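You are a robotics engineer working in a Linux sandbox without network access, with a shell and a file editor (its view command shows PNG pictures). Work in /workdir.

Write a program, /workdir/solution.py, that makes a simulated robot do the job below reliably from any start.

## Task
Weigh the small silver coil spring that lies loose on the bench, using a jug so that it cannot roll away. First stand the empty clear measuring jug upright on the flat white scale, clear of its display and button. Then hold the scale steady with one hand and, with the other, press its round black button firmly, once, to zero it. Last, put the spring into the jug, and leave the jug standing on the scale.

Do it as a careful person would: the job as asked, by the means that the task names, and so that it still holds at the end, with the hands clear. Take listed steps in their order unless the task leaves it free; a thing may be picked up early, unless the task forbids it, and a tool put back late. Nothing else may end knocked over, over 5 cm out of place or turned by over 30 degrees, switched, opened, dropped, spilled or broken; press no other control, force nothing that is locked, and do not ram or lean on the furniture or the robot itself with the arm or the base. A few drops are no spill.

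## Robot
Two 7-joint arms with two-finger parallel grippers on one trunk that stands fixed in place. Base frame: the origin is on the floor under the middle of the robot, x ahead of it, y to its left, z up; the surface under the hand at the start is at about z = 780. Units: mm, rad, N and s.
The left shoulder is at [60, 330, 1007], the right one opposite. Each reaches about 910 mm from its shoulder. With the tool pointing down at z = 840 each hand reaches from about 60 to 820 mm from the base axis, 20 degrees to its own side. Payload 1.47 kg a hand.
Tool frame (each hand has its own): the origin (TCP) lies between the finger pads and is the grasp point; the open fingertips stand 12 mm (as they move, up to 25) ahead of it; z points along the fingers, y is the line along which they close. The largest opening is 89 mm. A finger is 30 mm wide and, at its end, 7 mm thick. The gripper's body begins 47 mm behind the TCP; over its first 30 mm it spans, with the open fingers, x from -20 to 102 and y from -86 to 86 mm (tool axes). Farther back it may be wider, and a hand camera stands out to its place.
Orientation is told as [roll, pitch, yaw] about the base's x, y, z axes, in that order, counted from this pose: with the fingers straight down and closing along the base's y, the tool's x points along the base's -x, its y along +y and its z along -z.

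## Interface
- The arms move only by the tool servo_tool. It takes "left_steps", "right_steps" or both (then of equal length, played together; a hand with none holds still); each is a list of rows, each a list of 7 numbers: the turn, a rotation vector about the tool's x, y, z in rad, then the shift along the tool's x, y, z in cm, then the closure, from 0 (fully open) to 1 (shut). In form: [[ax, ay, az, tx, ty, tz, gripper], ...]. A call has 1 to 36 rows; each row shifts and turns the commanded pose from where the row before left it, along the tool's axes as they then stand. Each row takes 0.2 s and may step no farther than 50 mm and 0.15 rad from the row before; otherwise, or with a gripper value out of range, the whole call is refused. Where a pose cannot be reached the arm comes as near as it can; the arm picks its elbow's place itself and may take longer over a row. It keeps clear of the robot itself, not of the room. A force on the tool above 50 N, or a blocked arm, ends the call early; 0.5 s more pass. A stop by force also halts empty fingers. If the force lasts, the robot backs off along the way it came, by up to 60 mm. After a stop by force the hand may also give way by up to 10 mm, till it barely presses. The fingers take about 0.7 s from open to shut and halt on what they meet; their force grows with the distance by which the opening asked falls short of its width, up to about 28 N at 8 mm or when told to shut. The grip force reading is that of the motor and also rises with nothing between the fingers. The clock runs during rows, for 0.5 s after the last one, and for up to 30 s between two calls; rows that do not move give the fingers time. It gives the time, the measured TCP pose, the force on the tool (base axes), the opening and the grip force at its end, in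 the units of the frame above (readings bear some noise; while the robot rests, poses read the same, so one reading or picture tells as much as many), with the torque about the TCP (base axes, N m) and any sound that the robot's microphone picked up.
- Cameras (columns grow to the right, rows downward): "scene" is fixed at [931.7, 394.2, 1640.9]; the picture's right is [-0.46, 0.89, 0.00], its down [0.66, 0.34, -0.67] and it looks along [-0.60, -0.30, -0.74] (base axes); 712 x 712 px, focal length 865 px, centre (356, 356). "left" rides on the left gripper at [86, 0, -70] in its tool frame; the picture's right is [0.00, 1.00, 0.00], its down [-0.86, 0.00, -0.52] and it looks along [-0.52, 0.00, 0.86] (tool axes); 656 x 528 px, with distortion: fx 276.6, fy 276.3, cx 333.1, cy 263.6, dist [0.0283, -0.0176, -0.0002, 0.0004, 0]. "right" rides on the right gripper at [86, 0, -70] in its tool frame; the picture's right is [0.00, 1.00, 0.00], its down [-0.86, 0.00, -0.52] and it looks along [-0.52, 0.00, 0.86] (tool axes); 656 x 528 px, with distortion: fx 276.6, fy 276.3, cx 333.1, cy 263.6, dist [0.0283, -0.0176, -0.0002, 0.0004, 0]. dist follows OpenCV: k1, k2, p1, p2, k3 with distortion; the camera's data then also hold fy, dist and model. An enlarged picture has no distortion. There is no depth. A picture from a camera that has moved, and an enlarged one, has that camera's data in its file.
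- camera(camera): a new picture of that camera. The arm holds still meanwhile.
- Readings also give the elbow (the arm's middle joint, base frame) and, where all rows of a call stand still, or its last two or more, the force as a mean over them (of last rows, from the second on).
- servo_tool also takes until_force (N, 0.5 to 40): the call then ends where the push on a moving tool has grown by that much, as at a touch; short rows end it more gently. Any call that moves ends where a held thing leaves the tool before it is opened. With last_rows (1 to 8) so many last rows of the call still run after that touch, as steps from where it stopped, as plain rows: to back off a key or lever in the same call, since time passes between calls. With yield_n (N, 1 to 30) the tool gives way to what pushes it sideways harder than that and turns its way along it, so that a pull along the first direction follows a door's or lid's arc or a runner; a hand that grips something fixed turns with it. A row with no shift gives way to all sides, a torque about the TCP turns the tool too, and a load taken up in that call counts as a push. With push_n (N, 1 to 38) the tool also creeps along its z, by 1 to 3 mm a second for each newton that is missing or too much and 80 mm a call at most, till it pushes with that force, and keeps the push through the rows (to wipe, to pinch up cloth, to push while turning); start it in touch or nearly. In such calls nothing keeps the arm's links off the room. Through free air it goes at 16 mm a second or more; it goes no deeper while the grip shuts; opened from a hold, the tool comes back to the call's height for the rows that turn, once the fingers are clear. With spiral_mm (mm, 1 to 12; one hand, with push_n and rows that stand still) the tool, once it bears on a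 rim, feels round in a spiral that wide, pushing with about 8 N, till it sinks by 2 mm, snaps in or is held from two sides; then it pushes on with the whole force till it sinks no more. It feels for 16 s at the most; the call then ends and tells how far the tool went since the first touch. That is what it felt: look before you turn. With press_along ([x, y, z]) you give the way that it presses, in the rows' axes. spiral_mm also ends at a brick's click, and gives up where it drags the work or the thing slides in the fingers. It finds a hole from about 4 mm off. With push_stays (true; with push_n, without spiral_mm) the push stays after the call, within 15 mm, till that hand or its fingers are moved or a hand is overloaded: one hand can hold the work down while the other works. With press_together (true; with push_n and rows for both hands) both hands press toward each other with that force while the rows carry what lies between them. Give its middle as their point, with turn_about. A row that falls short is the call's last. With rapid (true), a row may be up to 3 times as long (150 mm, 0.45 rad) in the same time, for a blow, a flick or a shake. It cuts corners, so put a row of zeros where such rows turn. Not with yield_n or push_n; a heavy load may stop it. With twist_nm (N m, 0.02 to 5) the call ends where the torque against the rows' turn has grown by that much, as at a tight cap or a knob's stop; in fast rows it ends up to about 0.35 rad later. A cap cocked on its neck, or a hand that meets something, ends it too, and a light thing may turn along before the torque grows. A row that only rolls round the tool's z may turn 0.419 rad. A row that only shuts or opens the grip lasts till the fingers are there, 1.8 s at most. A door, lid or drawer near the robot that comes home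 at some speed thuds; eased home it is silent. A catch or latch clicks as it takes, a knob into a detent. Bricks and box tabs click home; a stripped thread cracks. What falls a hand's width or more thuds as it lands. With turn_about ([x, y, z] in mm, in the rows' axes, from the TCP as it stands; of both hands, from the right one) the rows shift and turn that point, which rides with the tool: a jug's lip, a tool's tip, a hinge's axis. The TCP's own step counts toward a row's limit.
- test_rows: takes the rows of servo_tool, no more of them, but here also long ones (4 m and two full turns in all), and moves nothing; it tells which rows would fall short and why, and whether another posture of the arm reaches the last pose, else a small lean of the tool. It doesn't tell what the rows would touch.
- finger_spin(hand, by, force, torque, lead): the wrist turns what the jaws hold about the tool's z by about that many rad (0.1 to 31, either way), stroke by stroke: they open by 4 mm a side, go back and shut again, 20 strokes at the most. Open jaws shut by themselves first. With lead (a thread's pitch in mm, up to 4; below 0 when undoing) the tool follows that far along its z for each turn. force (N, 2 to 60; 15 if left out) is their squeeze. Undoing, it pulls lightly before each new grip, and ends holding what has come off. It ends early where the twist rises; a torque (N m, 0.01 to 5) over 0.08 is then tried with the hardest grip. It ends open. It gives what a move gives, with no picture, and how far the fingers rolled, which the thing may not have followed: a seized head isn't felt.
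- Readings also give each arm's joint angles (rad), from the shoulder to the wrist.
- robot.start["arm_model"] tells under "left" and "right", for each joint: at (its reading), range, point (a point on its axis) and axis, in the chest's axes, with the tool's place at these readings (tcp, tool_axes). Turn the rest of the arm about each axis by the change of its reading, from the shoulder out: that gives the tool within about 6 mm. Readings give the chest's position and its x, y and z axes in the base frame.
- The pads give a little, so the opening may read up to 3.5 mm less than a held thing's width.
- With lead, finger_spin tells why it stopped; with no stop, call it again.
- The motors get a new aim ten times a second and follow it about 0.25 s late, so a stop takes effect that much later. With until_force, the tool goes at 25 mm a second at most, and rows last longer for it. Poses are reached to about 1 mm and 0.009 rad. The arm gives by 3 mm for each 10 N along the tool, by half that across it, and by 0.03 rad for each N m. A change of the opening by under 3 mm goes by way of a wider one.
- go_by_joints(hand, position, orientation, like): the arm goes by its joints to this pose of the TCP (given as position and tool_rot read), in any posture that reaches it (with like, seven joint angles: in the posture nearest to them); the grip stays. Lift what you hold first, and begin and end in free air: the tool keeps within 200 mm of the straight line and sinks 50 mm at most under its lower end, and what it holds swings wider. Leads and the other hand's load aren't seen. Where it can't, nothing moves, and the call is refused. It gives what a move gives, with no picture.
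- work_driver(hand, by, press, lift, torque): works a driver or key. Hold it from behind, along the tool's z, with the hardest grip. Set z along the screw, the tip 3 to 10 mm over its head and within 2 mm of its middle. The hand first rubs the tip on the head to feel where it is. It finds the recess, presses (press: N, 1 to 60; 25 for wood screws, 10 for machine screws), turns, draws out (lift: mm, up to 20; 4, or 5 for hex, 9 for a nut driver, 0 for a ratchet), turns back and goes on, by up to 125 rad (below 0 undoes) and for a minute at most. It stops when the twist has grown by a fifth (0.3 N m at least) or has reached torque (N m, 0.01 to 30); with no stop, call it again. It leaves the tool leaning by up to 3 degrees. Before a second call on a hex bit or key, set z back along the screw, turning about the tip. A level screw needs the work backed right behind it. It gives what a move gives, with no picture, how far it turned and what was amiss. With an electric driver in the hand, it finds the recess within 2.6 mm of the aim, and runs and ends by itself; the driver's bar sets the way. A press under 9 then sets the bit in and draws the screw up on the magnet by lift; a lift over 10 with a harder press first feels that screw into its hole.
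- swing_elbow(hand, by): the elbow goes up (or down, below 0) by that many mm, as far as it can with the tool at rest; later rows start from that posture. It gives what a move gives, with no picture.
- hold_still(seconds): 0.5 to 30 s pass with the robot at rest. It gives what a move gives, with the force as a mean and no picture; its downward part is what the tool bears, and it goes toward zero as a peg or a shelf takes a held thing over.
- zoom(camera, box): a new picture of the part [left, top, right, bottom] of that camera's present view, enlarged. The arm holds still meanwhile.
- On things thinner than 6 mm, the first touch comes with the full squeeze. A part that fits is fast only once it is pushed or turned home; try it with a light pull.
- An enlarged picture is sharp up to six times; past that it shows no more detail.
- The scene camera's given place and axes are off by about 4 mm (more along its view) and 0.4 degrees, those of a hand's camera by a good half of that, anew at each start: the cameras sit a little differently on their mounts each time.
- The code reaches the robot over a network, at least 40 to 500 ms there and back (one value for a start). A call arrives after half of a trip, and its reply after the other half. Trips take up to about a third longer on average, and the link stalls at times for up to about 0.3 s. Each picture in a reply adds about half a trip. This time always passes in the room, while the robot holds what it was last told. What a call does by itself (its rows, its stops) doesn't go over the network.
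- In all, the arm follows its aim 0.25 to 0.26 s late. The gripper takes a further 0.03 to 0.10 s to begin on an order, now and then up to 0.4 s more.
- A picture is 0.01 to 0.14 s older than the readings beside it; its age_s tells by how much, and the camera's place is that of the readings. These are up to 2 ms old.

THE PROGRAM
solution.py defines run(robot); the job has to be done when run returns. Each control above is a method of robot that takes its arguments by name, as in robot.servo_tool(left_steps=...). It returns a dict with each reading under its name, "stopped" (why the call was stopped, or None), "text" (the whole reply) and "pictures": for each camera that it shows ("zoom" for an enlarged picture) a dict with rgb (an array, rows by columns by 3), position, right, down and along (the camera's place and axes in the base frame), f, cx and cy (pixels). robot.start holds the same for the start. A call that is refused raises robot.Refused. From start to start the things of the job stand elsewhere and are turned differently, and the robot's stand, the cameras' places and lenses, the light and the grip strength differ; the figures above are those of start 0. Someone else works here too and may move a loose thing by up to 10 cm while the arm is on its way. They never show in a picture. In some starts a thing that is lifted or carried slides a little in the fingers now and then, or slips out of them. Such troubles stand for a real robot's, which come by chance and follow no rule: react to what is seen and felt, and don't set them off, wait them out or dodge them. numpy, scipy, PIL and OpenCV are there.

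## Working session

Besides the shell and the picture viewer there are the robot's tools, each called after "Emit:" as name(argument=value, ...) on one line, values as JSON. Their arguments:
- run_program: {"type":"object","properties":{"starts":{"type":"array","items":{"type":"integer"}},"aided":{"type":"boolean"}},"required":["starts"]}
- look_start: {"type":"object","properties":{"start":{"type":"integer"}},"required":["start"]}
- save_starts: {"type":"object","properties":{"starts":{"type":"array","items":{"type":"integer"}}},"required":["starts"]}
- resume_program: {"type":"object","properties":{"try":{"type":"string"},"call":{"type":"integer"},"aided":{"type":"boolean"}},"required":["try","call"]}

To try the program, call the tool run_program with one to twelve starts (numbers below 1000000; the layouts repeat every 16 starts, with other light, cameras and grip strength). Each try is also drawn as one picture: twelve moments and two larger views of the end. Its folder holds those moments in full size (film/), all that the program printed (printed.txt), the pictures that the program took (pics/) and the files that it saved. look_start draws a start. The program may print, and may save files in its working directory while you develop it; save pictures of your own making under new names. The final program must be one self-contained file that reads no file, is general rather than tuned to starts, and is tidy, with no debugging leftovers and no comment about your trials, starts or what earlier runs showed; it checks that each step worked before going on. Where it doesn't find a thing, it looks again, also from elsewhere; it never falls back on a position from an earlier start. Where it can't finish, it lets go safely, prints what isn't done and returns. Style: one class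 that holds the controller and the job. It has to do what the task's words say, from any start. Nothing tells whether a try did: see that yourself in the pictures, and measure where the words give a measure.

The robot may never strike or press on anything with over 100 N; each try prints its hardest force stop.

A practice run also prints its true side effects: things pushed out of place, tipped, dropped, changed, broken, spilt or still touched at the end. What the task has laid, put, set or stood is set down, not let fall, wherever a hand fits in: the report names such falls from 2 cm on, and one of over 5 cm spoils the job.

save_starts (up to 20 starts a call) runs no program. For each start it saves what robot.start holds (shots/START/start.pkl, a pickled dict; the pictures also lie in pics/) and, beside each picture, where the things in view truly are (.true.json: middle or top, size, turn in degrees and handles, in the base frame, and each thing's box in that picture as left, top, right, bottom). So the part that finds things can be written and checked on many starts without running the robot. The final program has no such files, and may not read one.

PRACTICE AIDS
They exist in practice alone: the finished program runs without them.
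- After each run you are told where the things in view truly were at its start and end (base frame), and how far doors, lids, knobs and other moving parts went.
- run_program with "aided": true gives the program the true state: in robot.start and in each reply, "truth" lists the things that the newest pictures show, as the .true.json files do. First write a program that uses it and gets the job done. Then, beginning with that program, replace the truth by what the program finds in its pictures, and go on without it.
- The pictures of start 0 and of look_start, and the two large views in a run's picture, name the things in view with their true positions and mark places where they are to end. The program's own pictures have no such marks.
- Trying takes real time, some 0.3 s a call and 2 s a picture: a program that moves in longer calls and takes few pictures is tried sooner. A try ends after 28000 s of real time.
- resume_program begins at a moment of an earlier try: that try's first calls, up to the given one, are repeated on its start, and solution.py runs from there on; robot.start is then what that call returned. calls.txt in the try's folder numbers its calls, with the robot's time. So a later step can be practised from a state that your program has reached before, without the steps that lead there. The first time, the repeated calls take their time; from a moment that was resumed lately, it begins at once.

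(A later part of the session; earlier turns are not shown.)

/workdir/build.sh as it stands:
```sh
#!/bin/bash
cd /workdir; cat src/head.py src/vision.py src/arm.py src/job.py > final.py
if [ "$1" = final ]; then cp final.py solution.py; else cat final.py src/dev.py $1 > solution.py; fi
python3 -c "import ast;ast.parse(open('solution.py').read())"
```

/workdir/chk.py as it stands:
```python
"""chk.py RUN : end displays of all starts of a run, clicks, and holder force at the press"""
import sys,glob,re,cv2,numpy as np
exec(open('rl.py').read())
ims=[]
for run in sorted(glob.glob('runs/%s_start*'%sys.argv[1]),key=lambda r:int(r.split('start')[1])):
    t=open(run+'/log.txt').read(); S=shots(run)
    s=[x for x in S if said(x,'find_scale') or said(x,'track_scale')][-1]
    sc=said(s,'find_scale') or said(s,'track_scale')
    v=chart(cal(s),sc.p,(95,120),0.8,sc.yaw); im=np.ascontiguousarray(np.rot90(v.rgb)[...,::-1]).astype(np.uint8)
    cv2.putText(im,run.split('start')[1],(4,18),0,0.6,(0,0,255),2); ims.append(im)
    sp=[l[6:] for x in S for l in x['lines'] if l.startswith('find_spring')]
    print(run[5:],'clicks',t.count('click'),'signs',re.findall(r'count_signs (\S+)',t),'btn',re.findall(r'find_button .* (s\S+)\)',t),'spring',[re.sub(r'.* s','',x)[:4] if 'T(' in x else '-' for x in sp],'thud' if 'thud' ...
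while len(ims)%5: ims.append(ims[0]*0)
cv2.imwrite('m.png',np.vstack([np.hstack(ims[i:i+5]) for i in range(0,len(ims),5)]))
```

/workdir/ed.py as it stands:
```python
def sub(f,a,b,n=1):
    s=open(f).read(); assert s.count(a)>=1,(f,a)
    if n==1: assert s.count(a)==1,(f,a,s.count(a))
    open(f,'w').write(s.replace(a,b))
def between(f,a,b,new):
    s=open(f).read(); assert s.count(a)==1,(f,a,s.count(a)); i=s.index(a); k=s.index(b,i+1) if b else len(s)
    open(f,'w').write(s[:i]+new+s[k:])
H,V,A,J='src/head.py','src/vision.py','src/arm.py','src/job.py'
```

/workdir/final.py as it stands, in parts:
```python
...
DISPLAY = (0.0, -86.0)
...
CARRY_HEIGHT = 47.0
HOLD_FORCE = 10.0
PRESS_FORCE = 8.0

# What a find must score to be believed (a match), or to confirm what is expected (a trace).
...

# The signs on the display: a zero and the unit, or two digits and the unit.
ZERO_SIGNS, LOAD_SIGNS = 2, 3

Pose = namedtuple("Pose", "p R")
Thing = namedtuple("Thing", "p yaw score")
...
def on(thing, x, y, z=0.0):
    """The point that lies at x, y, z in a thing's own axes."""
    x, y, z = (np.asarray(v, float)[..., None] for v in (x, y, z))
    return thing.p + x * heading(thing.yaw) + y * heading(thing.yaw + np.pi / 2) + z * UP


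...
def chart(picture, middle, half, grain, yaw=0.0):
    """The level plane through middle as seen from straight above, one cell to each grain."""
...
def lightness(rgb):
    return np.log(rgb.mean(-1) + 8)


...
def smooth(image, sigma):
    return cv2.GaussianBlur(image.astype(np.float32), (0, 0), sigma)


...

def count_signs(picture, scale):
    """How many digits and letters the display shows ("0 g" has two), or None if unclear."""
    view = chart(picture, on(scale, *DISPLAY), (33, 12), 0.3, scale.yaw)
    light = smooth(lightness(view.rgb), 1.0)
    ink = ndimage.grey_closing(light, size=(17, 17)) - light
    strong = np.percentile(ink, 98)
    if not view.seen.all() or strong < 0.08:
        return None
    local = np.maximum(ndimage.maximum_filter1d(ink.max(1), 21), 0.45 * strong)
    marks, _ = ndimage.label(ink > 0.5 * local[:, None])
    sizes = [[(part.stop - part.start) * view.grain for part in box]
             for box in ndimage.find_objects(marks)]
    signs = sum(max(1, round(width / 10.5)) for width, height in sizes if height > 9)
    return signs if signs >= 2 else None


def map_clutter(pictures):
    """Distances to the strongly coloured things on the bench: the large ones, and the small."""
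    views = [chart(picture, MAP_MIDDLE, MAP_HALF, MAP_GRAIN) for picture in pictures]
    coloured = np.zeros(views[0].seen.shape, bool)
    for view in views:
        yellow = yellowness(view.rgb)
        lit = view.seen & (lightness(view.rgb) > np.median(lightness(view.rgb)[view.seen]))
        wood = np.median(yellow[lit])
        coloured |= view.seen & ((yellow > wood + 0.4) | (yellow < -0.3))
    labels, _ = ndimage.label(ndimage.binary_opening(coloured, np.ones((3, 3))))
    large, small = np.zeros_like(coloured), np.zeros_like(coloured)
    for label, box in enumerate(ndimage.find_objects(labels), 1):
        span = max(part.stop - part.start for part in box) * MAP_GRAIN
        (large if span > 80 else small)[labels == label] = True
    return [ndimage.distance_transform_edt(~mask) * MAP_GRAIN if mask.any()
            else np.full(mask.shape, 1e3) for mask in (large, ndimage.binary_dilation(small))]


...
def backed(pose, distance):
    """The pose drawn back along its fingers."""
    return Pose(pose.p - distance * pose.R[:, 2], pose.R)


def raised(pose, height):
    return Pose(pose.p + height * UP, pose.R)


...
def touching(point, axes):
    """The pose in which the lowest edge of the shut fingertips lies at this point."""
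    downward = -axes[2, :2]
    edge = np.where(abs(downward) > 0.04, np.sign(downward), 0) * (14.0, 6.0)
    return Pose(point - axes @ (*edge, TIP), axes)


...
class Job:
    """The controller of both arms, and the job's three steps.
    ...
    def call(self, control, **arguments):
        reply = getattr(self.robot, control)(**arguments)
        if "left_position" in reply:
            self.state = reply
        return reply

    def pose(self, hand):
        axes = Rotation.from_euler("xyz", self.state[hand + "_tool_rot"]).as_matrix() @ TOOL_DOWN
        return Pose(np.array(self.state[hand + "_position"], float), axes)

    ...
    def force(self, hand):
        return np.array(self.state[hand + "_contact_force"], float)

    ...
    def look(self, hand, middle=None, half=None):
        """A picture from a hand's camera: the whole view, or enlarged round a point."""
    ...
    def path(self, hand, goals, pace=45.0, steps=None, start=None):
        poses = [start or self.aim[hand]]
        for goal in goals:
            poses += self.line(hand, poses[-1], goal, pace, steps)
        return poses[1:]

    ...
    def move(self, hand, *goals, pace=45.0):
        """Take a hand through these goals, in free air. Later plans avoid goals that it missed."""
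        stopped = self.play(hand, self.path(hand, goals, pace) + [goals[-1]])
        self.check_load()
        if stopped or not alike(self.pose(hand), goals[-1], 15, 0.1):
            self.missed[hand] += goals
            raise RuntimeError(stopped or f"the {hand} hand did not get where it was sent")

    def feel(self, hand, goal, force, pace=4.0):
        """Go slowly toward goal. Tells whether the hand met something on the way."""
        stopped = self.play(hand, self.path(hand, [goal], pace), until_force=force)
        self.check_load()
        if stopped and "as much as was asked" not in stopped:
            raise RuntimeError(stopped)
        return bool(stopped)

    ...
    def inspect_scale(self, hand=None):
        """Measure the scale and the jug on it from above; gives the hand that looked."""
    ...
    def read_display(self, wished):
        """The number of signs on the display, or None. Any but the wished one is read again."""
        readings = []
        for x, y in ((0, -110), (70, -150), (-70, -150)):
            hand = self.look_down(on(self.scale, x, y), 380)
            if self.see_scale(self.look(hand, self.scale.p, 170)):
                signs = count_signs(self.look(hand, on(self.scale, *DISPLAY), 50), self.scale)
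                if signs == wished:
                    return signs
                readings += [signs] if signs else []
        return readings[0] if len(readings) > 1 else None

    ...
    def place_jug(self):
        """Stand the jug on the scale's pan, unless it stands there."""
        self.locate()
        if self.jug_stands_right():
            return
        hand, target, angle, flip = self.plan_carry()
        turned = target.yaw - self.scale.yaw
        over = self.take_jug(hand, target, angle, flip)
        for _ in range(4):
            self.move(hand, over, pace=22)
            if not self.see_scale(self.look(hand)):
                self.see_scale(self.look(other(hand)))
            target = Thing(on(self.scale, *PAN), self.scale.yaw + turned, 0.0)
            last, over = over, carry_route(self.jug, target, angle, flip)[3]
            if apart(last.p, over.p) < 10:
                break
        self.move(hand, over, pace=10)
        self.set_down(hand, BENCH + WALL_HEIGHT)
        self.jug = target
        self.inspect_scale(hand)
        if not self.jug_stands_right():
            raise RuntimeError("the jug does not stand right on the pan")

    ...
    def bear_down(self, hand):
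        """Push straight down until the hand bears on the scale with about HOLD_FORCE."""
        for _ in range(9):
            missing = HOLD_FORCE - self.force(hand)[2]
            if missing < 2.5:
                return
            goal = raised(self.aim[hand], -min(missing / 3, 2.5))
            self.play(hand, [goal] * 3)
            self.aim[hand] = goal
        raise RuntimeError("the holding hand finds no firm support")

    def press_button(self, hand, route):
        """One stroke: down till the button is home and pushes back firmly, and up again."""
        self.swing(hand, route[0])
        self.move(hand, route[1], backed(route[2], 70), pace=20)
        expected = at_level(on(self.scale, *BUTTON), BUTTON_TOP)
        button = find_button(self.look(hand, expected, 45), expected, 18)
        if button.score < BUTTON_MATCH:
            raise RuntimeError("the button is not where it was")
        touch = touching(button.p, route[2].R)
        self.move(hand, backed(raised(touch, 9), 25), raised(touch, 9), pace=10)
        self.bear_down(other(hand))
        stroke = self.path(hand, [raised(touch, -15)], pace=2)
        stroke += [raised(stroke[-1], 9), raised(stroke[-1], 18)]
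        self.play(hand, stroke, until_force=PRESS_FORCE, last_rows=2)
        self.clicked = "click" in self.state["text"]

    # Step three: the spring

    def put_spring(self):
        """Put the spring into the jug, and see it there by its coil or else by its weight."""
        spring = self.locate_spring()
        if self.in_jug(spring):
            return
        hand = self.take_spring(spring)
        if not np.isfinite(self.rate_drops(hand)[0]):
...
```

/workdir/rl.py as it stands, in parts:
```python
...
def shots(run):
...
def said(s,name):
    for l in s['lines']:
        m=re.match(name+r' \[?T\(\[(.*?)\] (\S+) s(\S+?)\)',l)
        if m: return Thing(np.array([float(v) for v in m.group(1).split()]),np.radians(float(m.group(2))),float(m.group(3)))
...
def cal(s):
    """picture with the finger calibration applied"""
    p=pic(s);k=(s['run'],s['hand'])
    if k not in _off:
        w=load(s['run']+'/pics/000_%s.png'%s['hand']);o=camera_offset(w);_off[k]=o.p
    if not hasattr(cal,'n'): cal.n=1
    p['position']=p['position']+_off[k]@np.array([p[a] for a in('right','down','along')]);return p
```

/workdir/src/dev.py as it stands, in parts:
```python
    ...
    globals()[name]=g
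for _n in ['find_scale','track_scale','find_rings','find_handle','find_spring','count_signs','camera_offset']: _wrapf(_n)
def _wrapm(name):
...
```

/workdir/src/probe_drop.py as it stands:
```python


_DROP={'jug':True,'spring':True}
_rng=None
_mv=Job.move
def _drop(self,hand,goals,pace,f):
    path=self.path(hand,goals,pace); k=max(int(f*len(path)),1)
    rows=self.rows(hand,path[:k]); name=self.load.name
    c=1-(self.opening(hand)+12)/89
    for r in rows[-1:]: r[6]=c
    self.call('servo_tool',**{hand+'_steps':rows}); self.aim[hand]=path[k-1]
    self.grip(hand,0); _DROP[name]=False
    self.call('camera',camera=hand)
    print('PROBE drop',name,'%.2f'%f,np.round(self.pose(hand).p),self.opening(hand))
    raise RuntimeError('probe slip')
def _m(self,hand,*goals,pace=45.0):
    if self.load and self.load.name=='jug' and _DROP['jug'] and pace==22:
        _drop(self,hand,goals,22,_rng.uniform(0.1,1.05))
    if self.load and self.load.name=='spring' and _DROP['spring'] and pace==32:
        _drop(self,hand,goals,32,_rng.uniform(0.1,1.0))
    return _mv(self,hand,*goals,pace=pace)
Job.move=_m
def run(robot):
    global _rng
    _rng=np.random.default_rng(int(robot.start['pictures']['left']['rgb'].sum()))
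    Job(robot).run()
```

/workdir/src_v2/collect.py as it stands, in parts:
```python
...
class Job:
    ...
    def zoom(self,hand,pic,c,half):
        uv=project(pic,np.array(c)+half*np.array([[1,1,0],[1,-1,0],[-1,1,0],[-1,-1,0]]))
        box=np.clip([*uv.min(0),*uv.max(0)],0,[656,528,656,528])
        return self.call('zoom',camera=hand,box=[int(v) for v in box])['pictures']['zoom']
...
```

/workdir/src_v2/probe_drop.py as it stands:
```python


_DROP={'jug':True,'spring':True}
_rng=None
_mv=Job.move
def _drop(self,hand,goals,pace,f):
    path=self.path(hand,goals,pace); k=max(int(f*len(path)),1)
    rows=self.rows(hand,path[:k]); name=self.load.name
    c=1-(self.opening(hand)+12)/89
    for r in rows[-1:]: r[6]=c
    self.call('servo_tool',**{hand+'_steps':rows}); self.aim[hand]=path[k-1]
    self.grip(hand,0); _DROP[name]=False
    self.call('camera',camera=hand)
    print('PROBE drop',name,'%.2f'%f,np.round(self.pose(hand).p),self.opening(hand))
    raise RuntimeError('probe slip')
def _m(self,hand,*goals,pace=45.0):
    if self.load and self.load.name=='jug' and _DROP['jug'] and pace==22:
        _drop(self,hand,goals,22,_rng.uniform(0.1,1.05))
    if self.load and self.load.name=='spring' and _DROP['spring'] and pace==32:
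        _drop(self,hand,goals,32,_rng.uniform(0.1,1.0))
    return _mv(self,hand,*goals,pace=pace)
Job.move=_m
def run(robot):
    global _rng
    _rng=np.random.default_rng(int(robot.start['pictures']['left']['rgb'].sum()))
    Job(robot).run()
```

View /workdir/m.png

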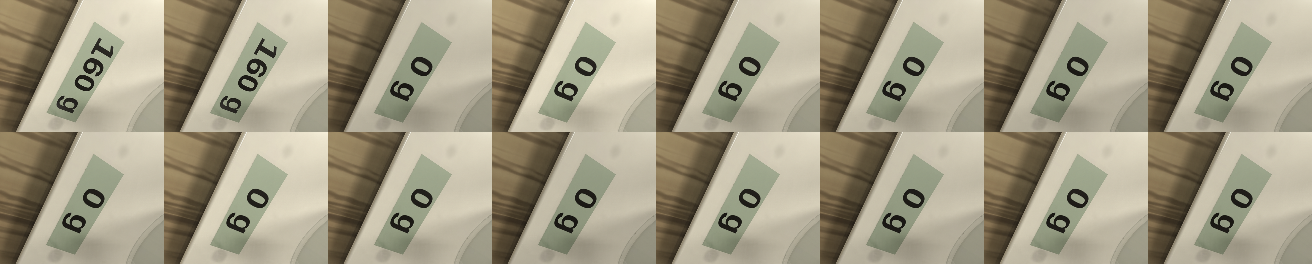

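```bash
cd /workdir && cp -r src src_v3 && python3 - <<'EOF'
from ed import *
sub(H,'''HOLD_FORCE = 10.0
PRESS_FORCE = 8.0
''','''FIRM_PUSH = 10.0
''')
sub(H,'''# The signs on the display: a zero and the unit, or two digits and the unit.
ZERO_SIGNS, LOAD_SIGNS = 2, 3
''','''# The display as read_signs gives it: a zero and the unit, or two digits and the unit.
ZERO_SIGNS, LOAD_SIGNS = "0#", "###"
''')
between(V,'def count_signs(','def map_clutter(','''def read_signs(picture, scale):
    """The display, with "0" for a zero, "-" for a minus and "#" for any other sign; or None."""
    view = chart(picture, on(scale, *DISPLAY), (33, 12), 0.3, scale.yaw)
    light = smooth(lightness(view.rgb), 1.0)
    ink = ndimage.grey_closing(light, size=(17, 17)) - light
    strong = np.percentile(ink, 98)
    if not view.seen.all() or strong < 0.08:
        return None
    local = np.maximum(ndimage.maximum_filter1d(ink.max(1), 21), 0.45 * strong)
    marks, _ = ndimage.label(ink > 0.5 * local[:, None])
    signs = ""
    for label, box in enumerate(ndimage.find_objects(marks), 1):
        mark = marks[box] == label
        width, height = np.multiply(mark.shape, view.grain)
        hole = (ndimage.binary_fill_holes(mark) & ~mark).sum(1).max() * view.grain
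        if height > 9:
            count = max(1, round(width / 10.5))
            signs += "0" if count == 1 and hole > 0.58 * height else "#" * count
        elif not signs and 3 < width < 7 and 1.2 < height < 4 and mark.mean() > 0.7:
            signs = "-"
    return signs if len(signs) >= 2 else None


''')
sub(J,'''        if "left_position" in reply:
            self.state = reply
''','''        self.clicked |= "click" in reply["text"]
        if "left_position" in reply:
            self.state = reply
''')
sub(J,'''"""The number of signs on the display, or None. Any but the wished one is read again."""''','''"""The signs on the display, or None. Any but the wished ones are read again."""''')
sub(J,'count_signs(','read_signs(')
sub(J,'''        self.jug = target
        self.inspect_scale(hand)
''','''        self.jug, self.clicked = target, False
        self.inspect_scale(hand)
''')
sub(J,'''"""Push straight down until the hand bears on the scale with about HOLD_FORCE."""''','''"""Push straight down until the hand bears firmly on the scale."""''')
sub(J,'missing = HOLD_FORCE -','missing = FIRM_PUSH -')
sub(J,'raise RuntimeError("the holding hand finds no firm support")','raise RuntimeError(f"the {hand} hand finds no firm support")')
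sub(J,'''"""One stroke: down till the button is home and pushes back firmly, and up again."""''','''"""Press firmly and let go; then keep still, for the scale takes its zero a moment later."""''')
between(J,'''        stroke = self.path(hand, [raised(touch, -15)], pace=2)''','''    # Step three''','''        self.feel(hand, raised(touch, -5), 2 * FIRM_PUSH, pace=2)
        self.bear_down(hand)
        self.move(hand, raised(touch, 12), pace=5)
        self.call("hold_still", seconds=2.5)

''')
sub('src/dev.py',"'count_signs'","'read_signs'")
sub('chk.py',"r'count_signs (\\S+)'","r'(?:count|read)_signs (\\S+)'")
EOF
./build.sh; cat > t21.py <<'EOF'
exec(open('rl.py').read())
import collections
res=collections.Counter(); bad=[]
for run in sorted(glob.glob('runs/0*')):
    try: S=shots(run)
    except Exception as e: continue
    sc=None
    for s in S:
        sc=said(s,'find_scale') or said(s,'track_scale') or sc
        old=[l for l in s['lines'] if l.startswith(('count_signs','read_signs'))]
        if old and sc:
            r=read_signs(cal(s),sc); res[(old[0],r)]+=1
            if r!='0#': print(run,s['file'][-12:],old,r)
print(res)
sc=Thing(np.array([457.,18,798.]),np.radians(174),1)
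for n in ('022','023','024','025'):
    out=[]
    for f in sorted(glob.glob('runs/%s_*/pics/*zoom.png'%n)):
        out.append(read_signs(cal(dict(file=f,run='runs/021_start7008',hand='left')),sc))
    print(n,out)
# the overhead pictures: 160 g and 12 g
res=collections.Counter()
for run in sorted(glob.glob('runs/01[89]*')+glob.glob('runs/02[01]*')):
    S=[s for s in shots(run) if said(s,'find_scale') and 'zoom' in s['file']]
    print(run[5:],[read_signs(cal(s),said(s,'find_scale')) for s in S])
EOF
python3 t21.py
```

```text
runs/011_start1 075_zoom.png ['count_signs 4'] -####
runs/011_start1 085_zoom.png ['count_signs 4'] -####
runs/011_start1 110_zoom.png ['count_signs 4'] -####
runs/011_start1 120_zoom.png ['count_signs 4'] -####
runs/011_start4 068_zoom.png ['count_signs 4'] -####
runs/011_start4 078_zoom.png ['count_signs 4'] -####
runs/011_start4 089_zoom.png ['count_signs 4'] -####
runs/011_start4 099_zoom.png ['count_signs 4'] -####
runs/011_start5 073_zoom.png ['count_signs 4'] -####
runs/011_start5 091_zoom.png ['count_signs 4'] -####
runs/011_start5 123_zoom.png ['count_signs 4'] -##0#
runs/011_start5 133_zoom.png ['count_signs 4'] -##0#
runs/021_start7008 100_zoom.png ['count_signs 2'] -##
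Counter({('count_signs 2', '0#'): 43, ('count_signs 4', '-####'): 10, ('count_signs 4', '-##0#'): 2, ('count_signs 2', '-##'): 1})
022 ['##0#', '##0#', '##0#', '##0#', '0#', '0#', '0#']
023 ['##0#', '0#', '##', '0#', '0#', '0#', '0#', '0#', '0#']
024 ['##0#', '##0#', '##0#', '##0#', '##0#', '##0#', '##0#', '##0#', '##0#', '##0#', '##0#', '##0#', '##0#', '##0#', '##0#']
025 ['##0#', '##0#', '0#', '0#', '0#', '0#', '0#', '0#', '0#', '0#', '0#', '0#', '0#', '0#', '0#', '0#']
018_start101 ['##0##', '0##', '####']
018_start32 ['##0#', '0#', '####']
018_start34 [None, '0#', '##']
018_start35 ['##0#', '0#', '###']
018_start38 ['##0#', '0#', '###']
018_start39 ['##0#', '0#', '###']
018_start40 ['##0#', '0#', '####']
018_start41 ['##0#', '0#', '###']
018_start42 ['##0##', '0#', '####']
018_start44 ['##0#', '0#', '###']
019_start48 ['##0#', '0#', '###', '###', '0##', '###', '###', '0##', '###', '###', '###', '###', '###', '0##']
019_start49 ['##0##', '0##', '####']
019_start51 ['##0##', '0##', '####', '####']
019_start52 ['##0##', '0#', '###', '###']
019_start55 ['##0#', '0#', '###', '###', '###', '###', '###']
019_start58 ['##0##', '0#', '###']
020_start1009 ['##0##', '0##', '####']
020_start2002 [None, '0#', '####']
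020_start3003 ['##0##', '0#', '####']
020_start4004 ['##0##', '0#', '####']
020_start5006 ['##0', '0#', '###']
020_start6007 ['##0##', '0#', '###']
021_start10011 ['##0##', '0##', '####']
021_start11012 ['##0#', '0#', '###']
021_start12013 ['##0##', '0##', '####']
021_start7008 ['##0#', '-##', '###']
021_start8009 ['##0##', '0#', '####']
021_start9010 ['#0##', '0#', '####']
```

```bash
cd /workdir && cat > t22.py <<'EOF'
exec(open('rl.py').read())
ims=[]
for run in ['runs/018_start101','runs/018_start34','runs/020_start5006','runs/021_start12013','runs/021_start9010']:
    S=[s for s in shots(run) if said(s,'find_scale') and 'zoom' in s['file']]
    row=[]
    for s in S[:3]:
        picture=cal(s);scale=said(s,'find_scale')
        view = chart(picture, on(scale, *DISPLAY), (33, 12), 0.3, scale.yaw)
        light = smooth(lightness(view.rgb), 1.0)
        ink = ndimage.grey_closing(light, size=(17, 17)) - light
        strong = np.percentile(ink, 98)
        local = np.maximum(ndimage.maximum_filter1d(ink.max(1), 21), 0.45 * strong)
        m=ink > 0.5 * local[:, None]
        row.append(np.vstack([np.rot90(view.rgb)[...,::-1],np.rot90(np.dstack([m*255.]*3))]))
    ims.append(np.hstack(row))
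cv2.imwrite('m.png',np.vstack(ims).astype(np.uint8))
EOF
python3 t22.py
```

```text
(no output)
```

View /workdir/m.png

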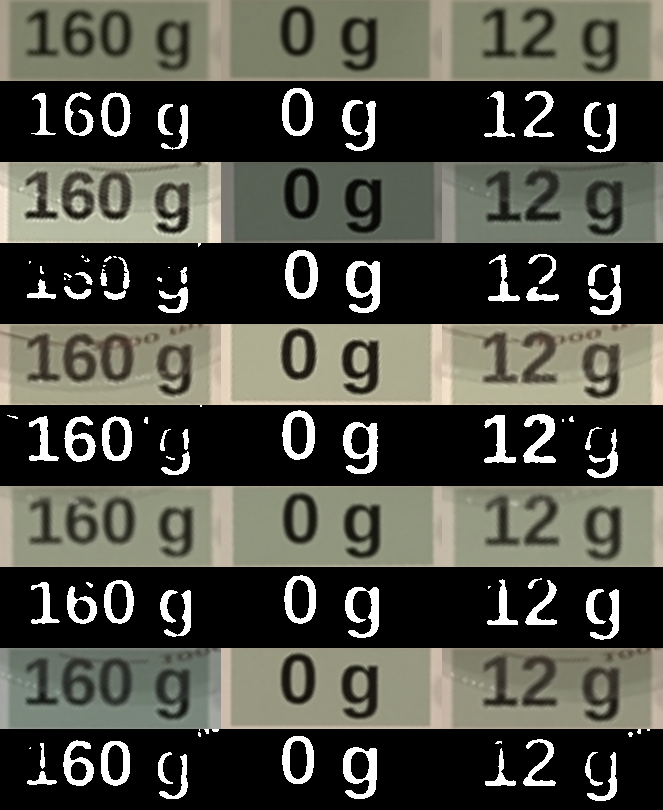

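```bash
cd /workdir && python3 - <<'EOF'
from ed import *
sub(V,'''    ink = ndimage.grey_closing(light, size=(17, 17)) - light
    strong''','''    ink = ndimage.grey_closing(light, size=(31, 31)) - light
    strong''')
EOF
python3 t21.py
```

```text
runs/011_start1 075_zoom.png ['count_signs 4'] -####
runs/011_start1 085_zoom.png ['count_signs 4'] -####
runs/011_start1 110_zoom.png ['count_signs 4'] -####
runs/011_start1 120_zoom.png ['count_signs 4'] -####
runs/011_start4 068_zoom.png ['count_signs 4'] -####
runs/011_start4 078_zoom.png ['count_signs 4'] -####
runs/011_start4 089_zoom.png ['count_signs 4'] -####
runs/011_start4 099_zoom.png ['count_signs 4'] -####
runs/011_start5 073_zoom.png ['count_signs 4'] -####
runs/011_start5 091_zoom.png ['count_signs 4'] -####
runs/011_start5 123_zoom.png ['count_signs 4'] -##0#
runs/011_start5 133_zoom.png ['count_signs 4'] -##0#
runs/021_start7008 100_zoom.png ['count_signs 2'] -##
Counter({('count_signs 2', '0#'): 43, ('count_signs 4', '-####'): 10, ('count_signs 4', '-##0#'): 2, ('count_signs 2', '-##'): 1})
022 ['##0#', '##0#', '##0#', '##0#', '0#', '0#', '0#']
023 ['##0#', '0#', '##', '0#', '0#', '0#', '0#', '0#', '0#']
024 ['##0#', '##0#', '##0#', '##0#', '##0#', '##0#', '##0#', '##0#', '##0#', '##0#', '##0#', '##0#', '##0#', '##0#', '##0#']
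025 ['##0#', '##0#', '0#', '0#', '0#', '0#', '0#', '0#', '0#', '0#', '0#', '0#', '0#', '0#', '0#', '0#']
018_start101 ['##0##', '0##', '####']
018_start32 ['##0#', '0#', '####']
018_start34 [None, '0#', '###']
018_start35 ['##0#', '0#', '###']
018_start38 ['##0#', '0#', '###']
018_start39 ['##0#', '0#', '###']
018_start40 ['##0#', '0#', '####']
018_start41 ['##0#', '0#', '###']
018_start42 ['##0##', '0#', '####']
018_start44 ['##0#', '0#', '###']
019_start48 ['##0#', '0#', '0##', '###', '0##', '###', '0##', '0##', '0##', '###', '###', '###', '###', '0##']
019_start49 ['##0##', '0##', '####']
019_start51 ['##0##', '0#', '####', '####']
019_start52 ['##0##', '0#', '####', '###']
019_start55 ['##0#', '0#', '###', '###', '###', '###', '###']
019_start58 ['##0##', '0#', '####']
020_start1009 ['##0##', '0##', '####']
020_start2002 [None, '0#', '####']
020_start3003 ['##0#', '0#', '####']
020_start4004 ['##0##', '0#', '####']
020_start5006 ['##0#', '0#', '###']
020_start6007 ['##0##', '0#', '###']
021_start10011 ['##0##', '0##', '####']
021_start11012 ['##0#', '0#', '###']
021_start12013 ['##0##', '0##', '####']
021_start7008 ['##0#', '-##', '###']
021_start8009 ['##0##', '0#', '####']
021_start9010 ['#0##', '0#', '####']
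```

```bash
cd /workdir && python3 - <<'EOF'
from ed import *
sub(V,'''    ink = ndimage.grey_closing(light, size=(31, 31)) - light
    strong''','''    ink = 1 - np.exp(light - ndimage.grey_closing(light, size=(25, 25)))
    strong''')
sub(V,'ink > 0.5 * local[:, None]','ink > 0.48 * local[:, None]')
EOF
python3 t21.py | tail -34
```

```text
runs/021_start7008 100_zoom.png ['count_signs 2'] -##
Counter({('count_signs 2', '0#'): 43, ('count_signs 4', '-####'): 10, ('count_signs 4', '-##0#'): 2, ('count_signs 2', '-##'): 1})
022 ['##0#', '##0#', '##0#', '##0#', '0#', '0#', '0#']
023 ['##0#', '0#', '##', '0#', '0#', '0#', '0#', '0#', '0#']
024 ['##0#', '##0#', '##0#', '##0#', '##0#', '##0#', '##0#', '##0#', '##0#', '##0#', '##0#', '##0#', '##0#', '##0#', '##0#']
025 ['##0#', '##0#', '0#', '0#', '0#', '0#', '0#', '0#', '0#', '0#', '0#', '0#', '0#', '0#', '0#', '0#']
018_start101 ['##0#', '0#', '###']
018_start32 ['##0#', '0#', '###']
018_start34 ['##0#', '0#', '###']
018_start35 ['##0#', '0#', '###']
018_start38 ['##0#', '0#', '###']
018_start39 ['##0#', '0#', '###']
018_start40 ['##0#', '0#', '###']
018_start41 ['##0#', '0#', '###']
018_start42 ['##0#', '0#', '###']
018_start44 ['##0#', '0#', '###']
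019_start48 ['##0#', '0#', '0#', '0#', '0#', '0#', '0#', '0#', '0#', '0#', '0#', '0#', '0#', '0#']
019_start49 ['##0#', '0#', '###']
019_start51 ['##0#', '0#', '###', '###']
019_start52 ['##0#', '0#', '####', '###']
019_start55 ['##0#', '0#', '###', '###', '###', '###', '###']
019_start58 ['##0#', '0#', '###']
020_start1009 ['##0#', '0#', '###']
020_start2002 ['##0#', '0#', '###']
020_start3003 ['##0#', '0#', '###']
020_start4004 ['##0#', '0#', '###']
020_start5006 ['##0#', '0#', '###']
020_start6007 ['##0#', '0#', '###']
021_start10011 ['##0#', '0#', '###']
021_start11012 ['##0#', '0#', '###']
021_start12013 ['##0#', '0#', '###']
021_start7008 ['##0#', '-##', '##']
021_start8009 ['##0#', '0#', '###']
021_start9010 ['##0#', '0#', '###']
```

```bash
cd /workdir && cat > src/probe2.py <<'EOF'


def run(robot):
    j=Job(robot)
    j.closure={'left':1.0,'right':1.0}
    j.scale=Thing(np.array([457.,18,798.]),np.radians(174),1)
    R=j.aim['left'].R
    rng=np.random.default_rng(0)
    out=[]
    for k in range(30):
        touch=touching(np.array([411.3,110.0,801.])+rng.uniform(-1.5,1.5,3),R)
        j.move('left',backed(raised(touch,9),25),raised(touch,9),pace=10)
        if k%3==2:
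            j.aim['right']=j.pose('right'); j.move('right',raised(j.aim['right'],10)); j.feel('right',raised(j.aim['right'],-20),3.0)
        j.bear_down('right')
        n=j.n
        j.clicked=False
        j.feel('left', raised(touch, -5), 2 * FIRM_PUSH, pace=2); f1=j.force('left')[2]
        j.bear_down('left'); f2=j.force('left')[2]
        j.move('left', raised(touch, 12), pace=5)
        j.call("hold_still", seconds=2.5); f3=j.force('right')[2]
        j.move('left', backed(j.aim['left'], 40), pace=25)
        out.append('%s/%s/%.0f,%.0f,%.0f'%(read_signs(j.look('left',on(j.scale,*DISPLAY),45),j.scale),'c' if j.clicked else 'NO',f1,f2,f3))
    print(' '.join(out))
EOF
./build.sh src/probe2.py
```

```text
(no output)
```

Emit:
resume_program(try="021_start7008", call=69)

```text
start 7008: the program ran to its end; ended at 522 s after 272 calls; force stops 0; side effects: scale is still touched; picture: runs/026_start7008/film.png
truly, at the start (base frame, mm): measuring jug middle [562.0, 341.0, 852.0], turned 57.0 degrees; parts scale pan top [455.0, 0.0, 798.0], turned 174.0 degrees; parts scale middle [457.0, 18.0, 789.0], turned 174.0 degrees; parts scale tare button middle [412.0, 109.0, 799.0], slid to -0.0 (shut 0.0, open 2.0); coil spring middle [475.0, -201.0, 791.0], turned -14.0 degrees
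truly, at the end (base frame, mm): measuring jug middle [470.0, -1.0, 870.0], turned -5.0 degrees; parts scale pan top [455.0, 0.0, 798.0], turned 174.0 degrees; parts scale middle [457.0, 18.0, 789.0], turned 174.0 degrees; parts scale tare button middle [411.0, 109.0, 799.0], slid to -0.0 (shut 0.0, open 2.0); coil spring middle [475.0, -201.0, 791.0], turned -14.0 degrees; thread tape spool middle [551.0, -320.0, 787.0], turned -90.0 degrees; inner red case latch middle [742.0, 375.0, 864.0], turned to 0.0 degrees (shut 0.0, open 110.0)
truly, parts that move: parts scale tare button slides from 0 (shut) to 2 (open) mm: -0 at the start, -0 to 2 on the way, -0 at the end; inner red case latch turns from 0 (shut) to 110 (open) degrees: 0 at the start, 0 to 0 on the way, 0 at the end
0#/c/9,9,9 0#/c/2,10,8 0#/c/2,9,9 0#/c/8,8,8 0#/c/2,9,8 0#/c/4,9,10 0#/c/6,8,11 0#/c/4,10,10 0#/c/3,9,10 0#/c/3,9,11 0#/c/6,9,12 0#/c/4,8,8 0#/c/2,8,8 0#/c/8,8,8 0#/c/7,11,8 0#/c/5,8,7 0#/c/2,9,8 0#/c/5,10,8 0#/c/4,9,8 0#/c/6,9,10 0#/c/5,10,8 0#/c/2,8,10 0#/c/5,10,10 0#/c/1,11,7 0#/c/5,8,8 0#/c/1,9,8 0#/c/2,9,8 0#/c/2,8,8 0#/c/2,8,10 0#/c/2,10,9
```

```bash
cd /workdir && grep -c click runs/026_start7008/log.txt
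```

```text
30
```

```bash
cd /workdir && ./build.sh src/probe_drop.py
```

```text
(no output)
```

Emit:
run_program(starts=[64,66,69,71,75,78], aided=true)

```text
start 64: the program ran to its end; ended at 275 s after 167 calls; force stops 0; side effects: none; picture: runs/027_start64/film.png
truly, at the start (base frame, mm): measuring jug middle [562.0, 341.0, 852.0], turned 57.0 degrees; parts scale pan top [455.0, 0.0, 798.0], turned 174.0 degrees; parts scale middle [457.0, 18.0, 789.0], turned 174.0 degrees; parts scale tare button middle [412.0, 109.0, 799.0], slid to -0.0 (shut 0.0, open 2.0); coil spring middle [475.0, -201.0, 791.0], turned -14.0 degrees; thread tape spool middle [551.0, -320.0, 787.0], turned -90.0 degrees
truly, at the end (base frame, mm): measuring jug middle [470.0, -1.0, 870.0], turned -6.0 degrees; parts scale pan top [455.0, 0.0, 798.0], turned 174.0 degrees; parts scale middle [457.0, 18.0, 789.0], turned 174.0 degrees; parts scale tare button middle [412.0, 109.0, 799.0], slid to -0.0 (shut 0.0, open 2.0); coil spring middle [438.0, 3.0, 813.0], turned -5.0 degrees; thread tape spool middle [551.0, -320.0, 787.0], turned -90.0 degrees
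truly, parts that move: parts scale tare button slides from 0 (shut) to 2 (open) mm: -0 at the start, -0 to 2 on the way, -0 at the end; inner red case latch turns from 0 (shut) to 110 (open) degrees: 0 at the start, 0 to 0 on the way, 0 at the end; outer red case latch turns from 0 (shut) to 110 (open) degrees: 0 at the start, 0 to 0 on the way, 0 at the end; red case lid turns from 0 (shut) to 100 (open) degrees: -0 at the start, -0 to -0 on the way, -0 at the end; bit case latch turns from 0 (shut) to 100 (open) degrees: -0 at the start, -0 to -0 on the way, -0 at the end; bit case lid turns from 0 (shut) to 100 (open) degrees: -0 at the start, -0 to -0 on the way, -0 at the end
place_jug: the jug is no longer where it was
PROBE drop jug 0.36 [510. 316. 952.] 0.0
place_jug: probe slip
PROBE drop spring 0.46 [ 478. -202.  973.] 0.0
put_spring: probe slip
Done.

start 66: the program ran to its end; ended at 267 s after 171 calls; force stops 0; side effects: none; picture: runs/027_start66/film.png
truly, at the start (base frame, mm): measuring jug middle [600.0, 339.0, 852.0], turned 106.0 degrees; parts scale pan top [505.0, 74.0, 798.0], turned 52.0 degrees; parts scale middle [519.0, 63.0, 789.0], turned 52.0 degrees; parts scale tare button middle [621.0, 53.0, 799.0], slid to -0.0 (shut 0.0, open 2.0); coil spring middle [635.0, -329.0, 791.0], turned 164.0 degrees; thread tape spool middle [550.0, -245.0, 787.0], turned -90.0 degrees
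truly, at the end (base frame, mm): measuring jug middle [511.0, 85.0, 870.0], turned 65.0 degrees; parts scale pan top [505.0, 74.0, 798.0], turned 52.0 degrees; parts scale middle [519.0, 63.0, 789.0], turned 52.0 degrees; parts scale tare button middle [621.0, 53.0, 799.0], slid to -0.0 (shut 0.0, open 2.0); coil spring middle [504.0, 74.0, 813.0], turned 126.0 degrees; thread tape spool middle [550.0, -245.0, 787.0], turned -90.0 degrees
truly, parts that move: parts scale tare button slides from 0 (shut) to 2 (open) mm: -0 at the start, -0 to 2 on the way, -0 at the end; inner red case latch turns from 0 (shut) to 110 (open) degrees: 0 at the start, 0 to 0 on the way, 0 at the end; outer red case latch turns from 0 (shut) to 110 (open) degrees: 0 at the start, 0 to 0 on the way, 0 at the end; red case lid turns from 0 (shut) to 100 (open) degrees: -0 at the start, -0 to -0 on the way, -0 at the end; carton end flap turns from -70 (shut) to 40 (open) degrees: -0.1 at the start, -0.1 to -0.1 on the way, -0.1 at the end; carton bottom flap turns from -100 (shut) to 30 (open) degrees: 0.1 at the start, 0.1 to 0.1 on the way, 0.1 at the end; carton top flap turns from -60 (shut) to 65 (open) degrees: 0 at the start, 0 to 0 on the way, 0 at the end; bit case latch turns from 0 (shut) to 100 (open) degrees: -0 at the start, -0 to -0 on the way, -0 at the end
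PROBE drop jug 1.02 [456.  96. 954.] 5.8
place_jug: probe slip
place_jug: a finger met the jug's rim
PROBE drop spring 0.77 [ 542.  -80. 1026.] 0.0
put_spring: probe slip
Done.

start 69: the program ran to its end; ended at 260 s after 177 calls; force stops 0; side effects: none; picture: runs/027_start69/film.png
truly, at the start (base frame, mm): measuring jug middle [601.0, 414.0, 852.0], turned 90.0 degrees; parts scale pan top [581.0, 168.0, 798.0], turned -128.0 degrees; parts scale middle [567.0, 179.0, 789.0], turned -128.0 degrees; parts scale tare button middle [465.0, 189.0, 799.0], slid to -0.0 (shut 0.0, open 2.0); coil spring middle [368.0, 154.0, 791.0], turned -26.0 degrees
truly, at the end (base frame, mm): measuring jug middle [592.0, 179.0, 870.0], turned 52.0 degrees; parts scale pan top [581.0, 168.0, 798.0], turned -128.0 degrees; parts scale middle [567.0, 179.0, 789.0], turned -128.0 degrees; parts scale tare button middle [465.0, 189.0, 799.0], slid to -0.0 (shut 0.0, open 2.0); coil spring middle [595.0, 157.0, 813.0], turned -52.0 degrees
truly, parts that move: parts scale tare button slides from 0 (shut) to 2 (open) mm: -0 at the start, -0 to 2 on the way, -0 at the end; bit case latch turns from 0 (shut) to 100 (open) degrees: -0 at the start, -0 to -0 on the way, -0 at the end; bit case lid turns from 0 (shut) to 100 (open) degrees: -0 at the start, -0 to -0 on the way, -0 at the end; inner red case latch turns from 0 (shut) to 110 (open) degrees: 0 at the start, 0 to 0 on the way, 0 at the end; red case lid turns from 0 (shut) to 100 (open) degrees: -0 at the start, -0 to -0 on the way, -0 at the end; outer red case latch turns from 0 (shut) to 110 (open) degrees: 0 at the start, 0 to 0 on the way, 0 at the end
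place_jug: the jug is no longer where it was
PROBE drop jug 0.49 [568. 282. 955.] 5.6
place_jug: probe slip
PROBE drop spring 0.53 [ 373.  152. 1024.] 0.0
put_spring: probe slip
Done.

start 71: the program ran to its end; ended at 225 s after 156 calls; force stops 0; side effects: none; picture: runs/027_start71/film.png
truly, at the start (base frame, mm): measuring jug middle [492.0, 349.0, 852.0], turned -36.0 degrees; parts scale pan top [468.0, -50.0, 798.0], turned -90.0 degrees; parts scale middle [450.0, -50.0, 789.0], turned -90.0 degrees; parts scale tare button middle [364.0, -105.0, 799.0], slid to -0.0 (shut 0.0, open 2.0); coil spring middle [570.0, -223.0, 791.0], turned -29.0 degrees; thread tape spool middle [370.0, -370.0, 787.0], turned -90.0 degrees
truly, at the end (base frame, mm): measuring jug middle [477.0, -64.0, 870.0], turned -59.0 degrees; parts scale pan top [468.0, -50.0, 798.0], turned -90.0 degrees; parts scale middle [450.0, -50.0, 789.0], turned -90.0 degrees; parts scale tare button middle [364.0, -105.0, 799.0], slid to -0.0 (shut 0.0, open 2.0); coil spring middle [486.0, -33.0, 813.0], turned -166.0 degrees; thread tape spool middle [370.0, -370.0, 787.0], turned -90.0 degrees
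truly, parts that move: parts scale tare button slides from 0 (shut) to 2 (open) mm: -0 at the start, -0 to 2 on the way, -0 at the end; bit case latch turns from 0 (shut) to 100 (open) degrees: -0 at the start, -0 to -0 on the way, -0 at the end; bit case lid turns from 0 (shut) to 100 (open) degrees: -0 at the start, -0 to -0 on the way, -0 at the end; inner red case latch turns from 0 (shut) to 110 (open) degrees: 0 at the start, 0 to 0 on the way, 0 at the end; red case lid turns from 0 (shut) to 100 (open) degrees: -0 at the start, -0 to -0 on the way, -0 at the end; outer red case latch turns from 0 (shut) to 110 (open) degrees: 0 at the start, 0 to 0 on the way, 0 at the end; carton end flap turns from -70 (shut) to 40 (open) degrees: -0.1 at the start, -0.1 to -0.1 on the way, -0.1 at the end
PROBE drop jug 0.45 [432. 143. 954.] 0.0
place_jug: probe slip
PROBE drop spring 0.85 [ 510. -126. 1026.] 0.0
put_spring: probe slip
Done.

start 75: the program ran to its end; ended at 228 s after 147 calls; force stops 0; side effects: none; picture: runs/027_start75/film.png
truly, at the start (base frame, mm): measuring jug middle [495.0, 372.0, 852.0], turned 50.0 degrees; parts scale pan top [568.0, 16.0, 798.0], turned -117.0 degrees; parts scale middle [552.0, 24.0, 789.0], turned -117.0 degrees; parts scale tare button middle [450.0, 13.0, 799.0], slid to -0.0 (shut 0.0, open 2.0); coil spring middle [602.0, -246.0, 791.0], turned -102.0 degrees; thread tape spool middle [500.0, -198.0, 787.0], turned -90.0 degrees
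truly, at the end (base frame, mm): measuring jug middle [577.0, 28.0, 870.0], turned 48.0 degrees; parts scale pan top [568.0, 16.0, 798.0], turned -117.0 degrees; parts scale middle [552.0, 24.0, 789.0], turned -117.0 degrees; parts scale tare button middle [450.0, 13.0, 799.0], slid to -0.0 (shut 0.0, open 2.0); coil spring middle [559.0, -15.0, 813.0], turned -12.0 degrees; thread tape spool middle [500.0, -198.0, 787.0], turned -90.0 degrees
truly, parts that move: parts scale tare button slides from 0 (shut) to 2 (open) mm: -0 at the start, -0 to 2 on the way, -0 at the end; inner red case latch turns from 0 (shut) to 110 (open) degrees: 0 at the start, 0 to 0 on the way, 0 at the end; outer red case latch turns from 0 (shut) to 110 (open) degrees: 0 at the start, 0 to 0 on the way, 0 at the end; red case lid turns from 0 (shut) to 100 (open) degrees: -0 at the start, -0 to -0 on the way, -0 at the end; carton end flap turns from -70 (shut) to 40 (open) degrees: -0.1 at the start, -0.1 to -0.1 on the way, -0.1 at the end; bit case latch turns from 0 (shut) to 100 (open) degrees: -0 at the start, -0 to -0 on the way, -0 at the end; bit case lid turns from 0 (shut) to 100 (open) degrees: -0 at the start, -0 to -0 on the way, -0 at the end
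PROBE drop jug 0.45 [477. 248. 954.] 0.0
place_jug: probe slip
PROBE drop spring 0.20 [ 602. -241.  895.] 0.1
put_spring: probe slip
Done.

start 78: the program ran to its end; ended at 784 s after 520 calls; force stops 0; side effects: spring on the floor; picture: runs/027_start78/film.png
truly, at the start (base frame, mm): measuring jug middle [607.0, 516.0, 852.0], turned 93.0 degrees; parts scale pan top [553.0, -18.0, 798.0], turned 104.0 degrees; parts scale middle [570.0, -14.0, 789.0], turned 104.0 degrees; parts scale tare button middle [640.0, 60.0, 799.0], slid to -0.0 (shut 0.0, open 2.0); coil spring middle [392.0, 25.0, 791.0], turned 129.0 degrees; inner red case latch middle [741.0, 376.0, 864.0], turned to 0.0 degrees (shut 0.0, open 110.0)
truly, at the end (base frame, mm): measuring jug middle [549.0, -5.0, 870.0], turned 106.0 degrees; parts scale pan top [553.0, -18.0, 798.0], turned 104.0 degrees; parts scale middle [570.0, -14.0, 789.0], turned 104.0 degrees; parts scale tare button middle [640.0, 60.0, 799.0], slid to -0.0 (shut 0.0, open 2.0); coil spring middle [176.0, -186.0, 17.0], turned 94.0 degrees; thread tape spool middle [500.0, -261.0, 787.0], turned -90.0 degrees
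truly, parts that move: parts scale tare button slides from 0 (shut) to 2 (open) mm: -0 at the start, -0 to 2 on the way, -0 at the end; inner red case latch turns from 0 (shut) to 110 (open) degrees: 0 at the start, 0 to 0 on the way, 0 at the end; outer red case latch turns from 0 (shut) to 110 (open) degrees: 0 at the start, 0 to 0 on the way, 0 at the end; red case lid turns from 0 (shut) to 100 (open) degrees: -0 at the start, -0 to -0 on the way, -0 at the end; carton bottom flap turns from -100 (shut) to 30 (open) degrees: 0.1 at the start, 0.1 to 0.1 on the way, 0.1 at the end; carton end flap turns from -70 (shut) to 40 (open) degrees: -0.1 at the start, -0.1 to -0.1 on the way, -0.1 at the end; carton top flap turns from -60 (shut) to 65 (open) degrees: 0 at the start, 0 to 0 on the way, 0 at the end; bit case latch turns from 0 (shut) to 100 (open) degrees: -0 at the start, -0 to -0 on the way, -0 at the end
PROBE drop jug 0.35 [532. 330. 954.] 0.2
place_jug: probe slip
PROBE drop spring 0.33 [390.  27. 923.] 0.0
put_spring: probe slip
put_spring: the spring was not found
put_spring: the spring was not found
put_spring: the spring was not found
put_spring: the spring was not found
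put_spring: the spring was not found
Not done: the spring is not in the jug
```

```bash
cd /workdir && cat > src/probe3.py <<'EOF'


_S={'bad':None}
_rd=Job.rate_drops
def _r(self,hand):
    c,ax=_rd(self,hand)
    if self.load and _S['bad'] is None: _S['bad']=hand
    return (np.inf if hand==_S['bad'] else c),ax
Job.rate_drops=_r
_pp=Job.plan_pick
def _p(self,spring):
    global product
    old=product
    if _S['bad'] is None:
        def product(*a):
            return old(*[((1,3) if isinstance(x,range) and x==range(4) else x) for x in a])
    try: r=_pp(self,spring)
    finally: product=old
    print('PROBE pick',r[0],tuple(np.round(r[1],2)),np.round(spring.p))
    return r
Job.plan_pick=_p
EOF
./build.sh src/probe3.py
```

```text
(no output)
```

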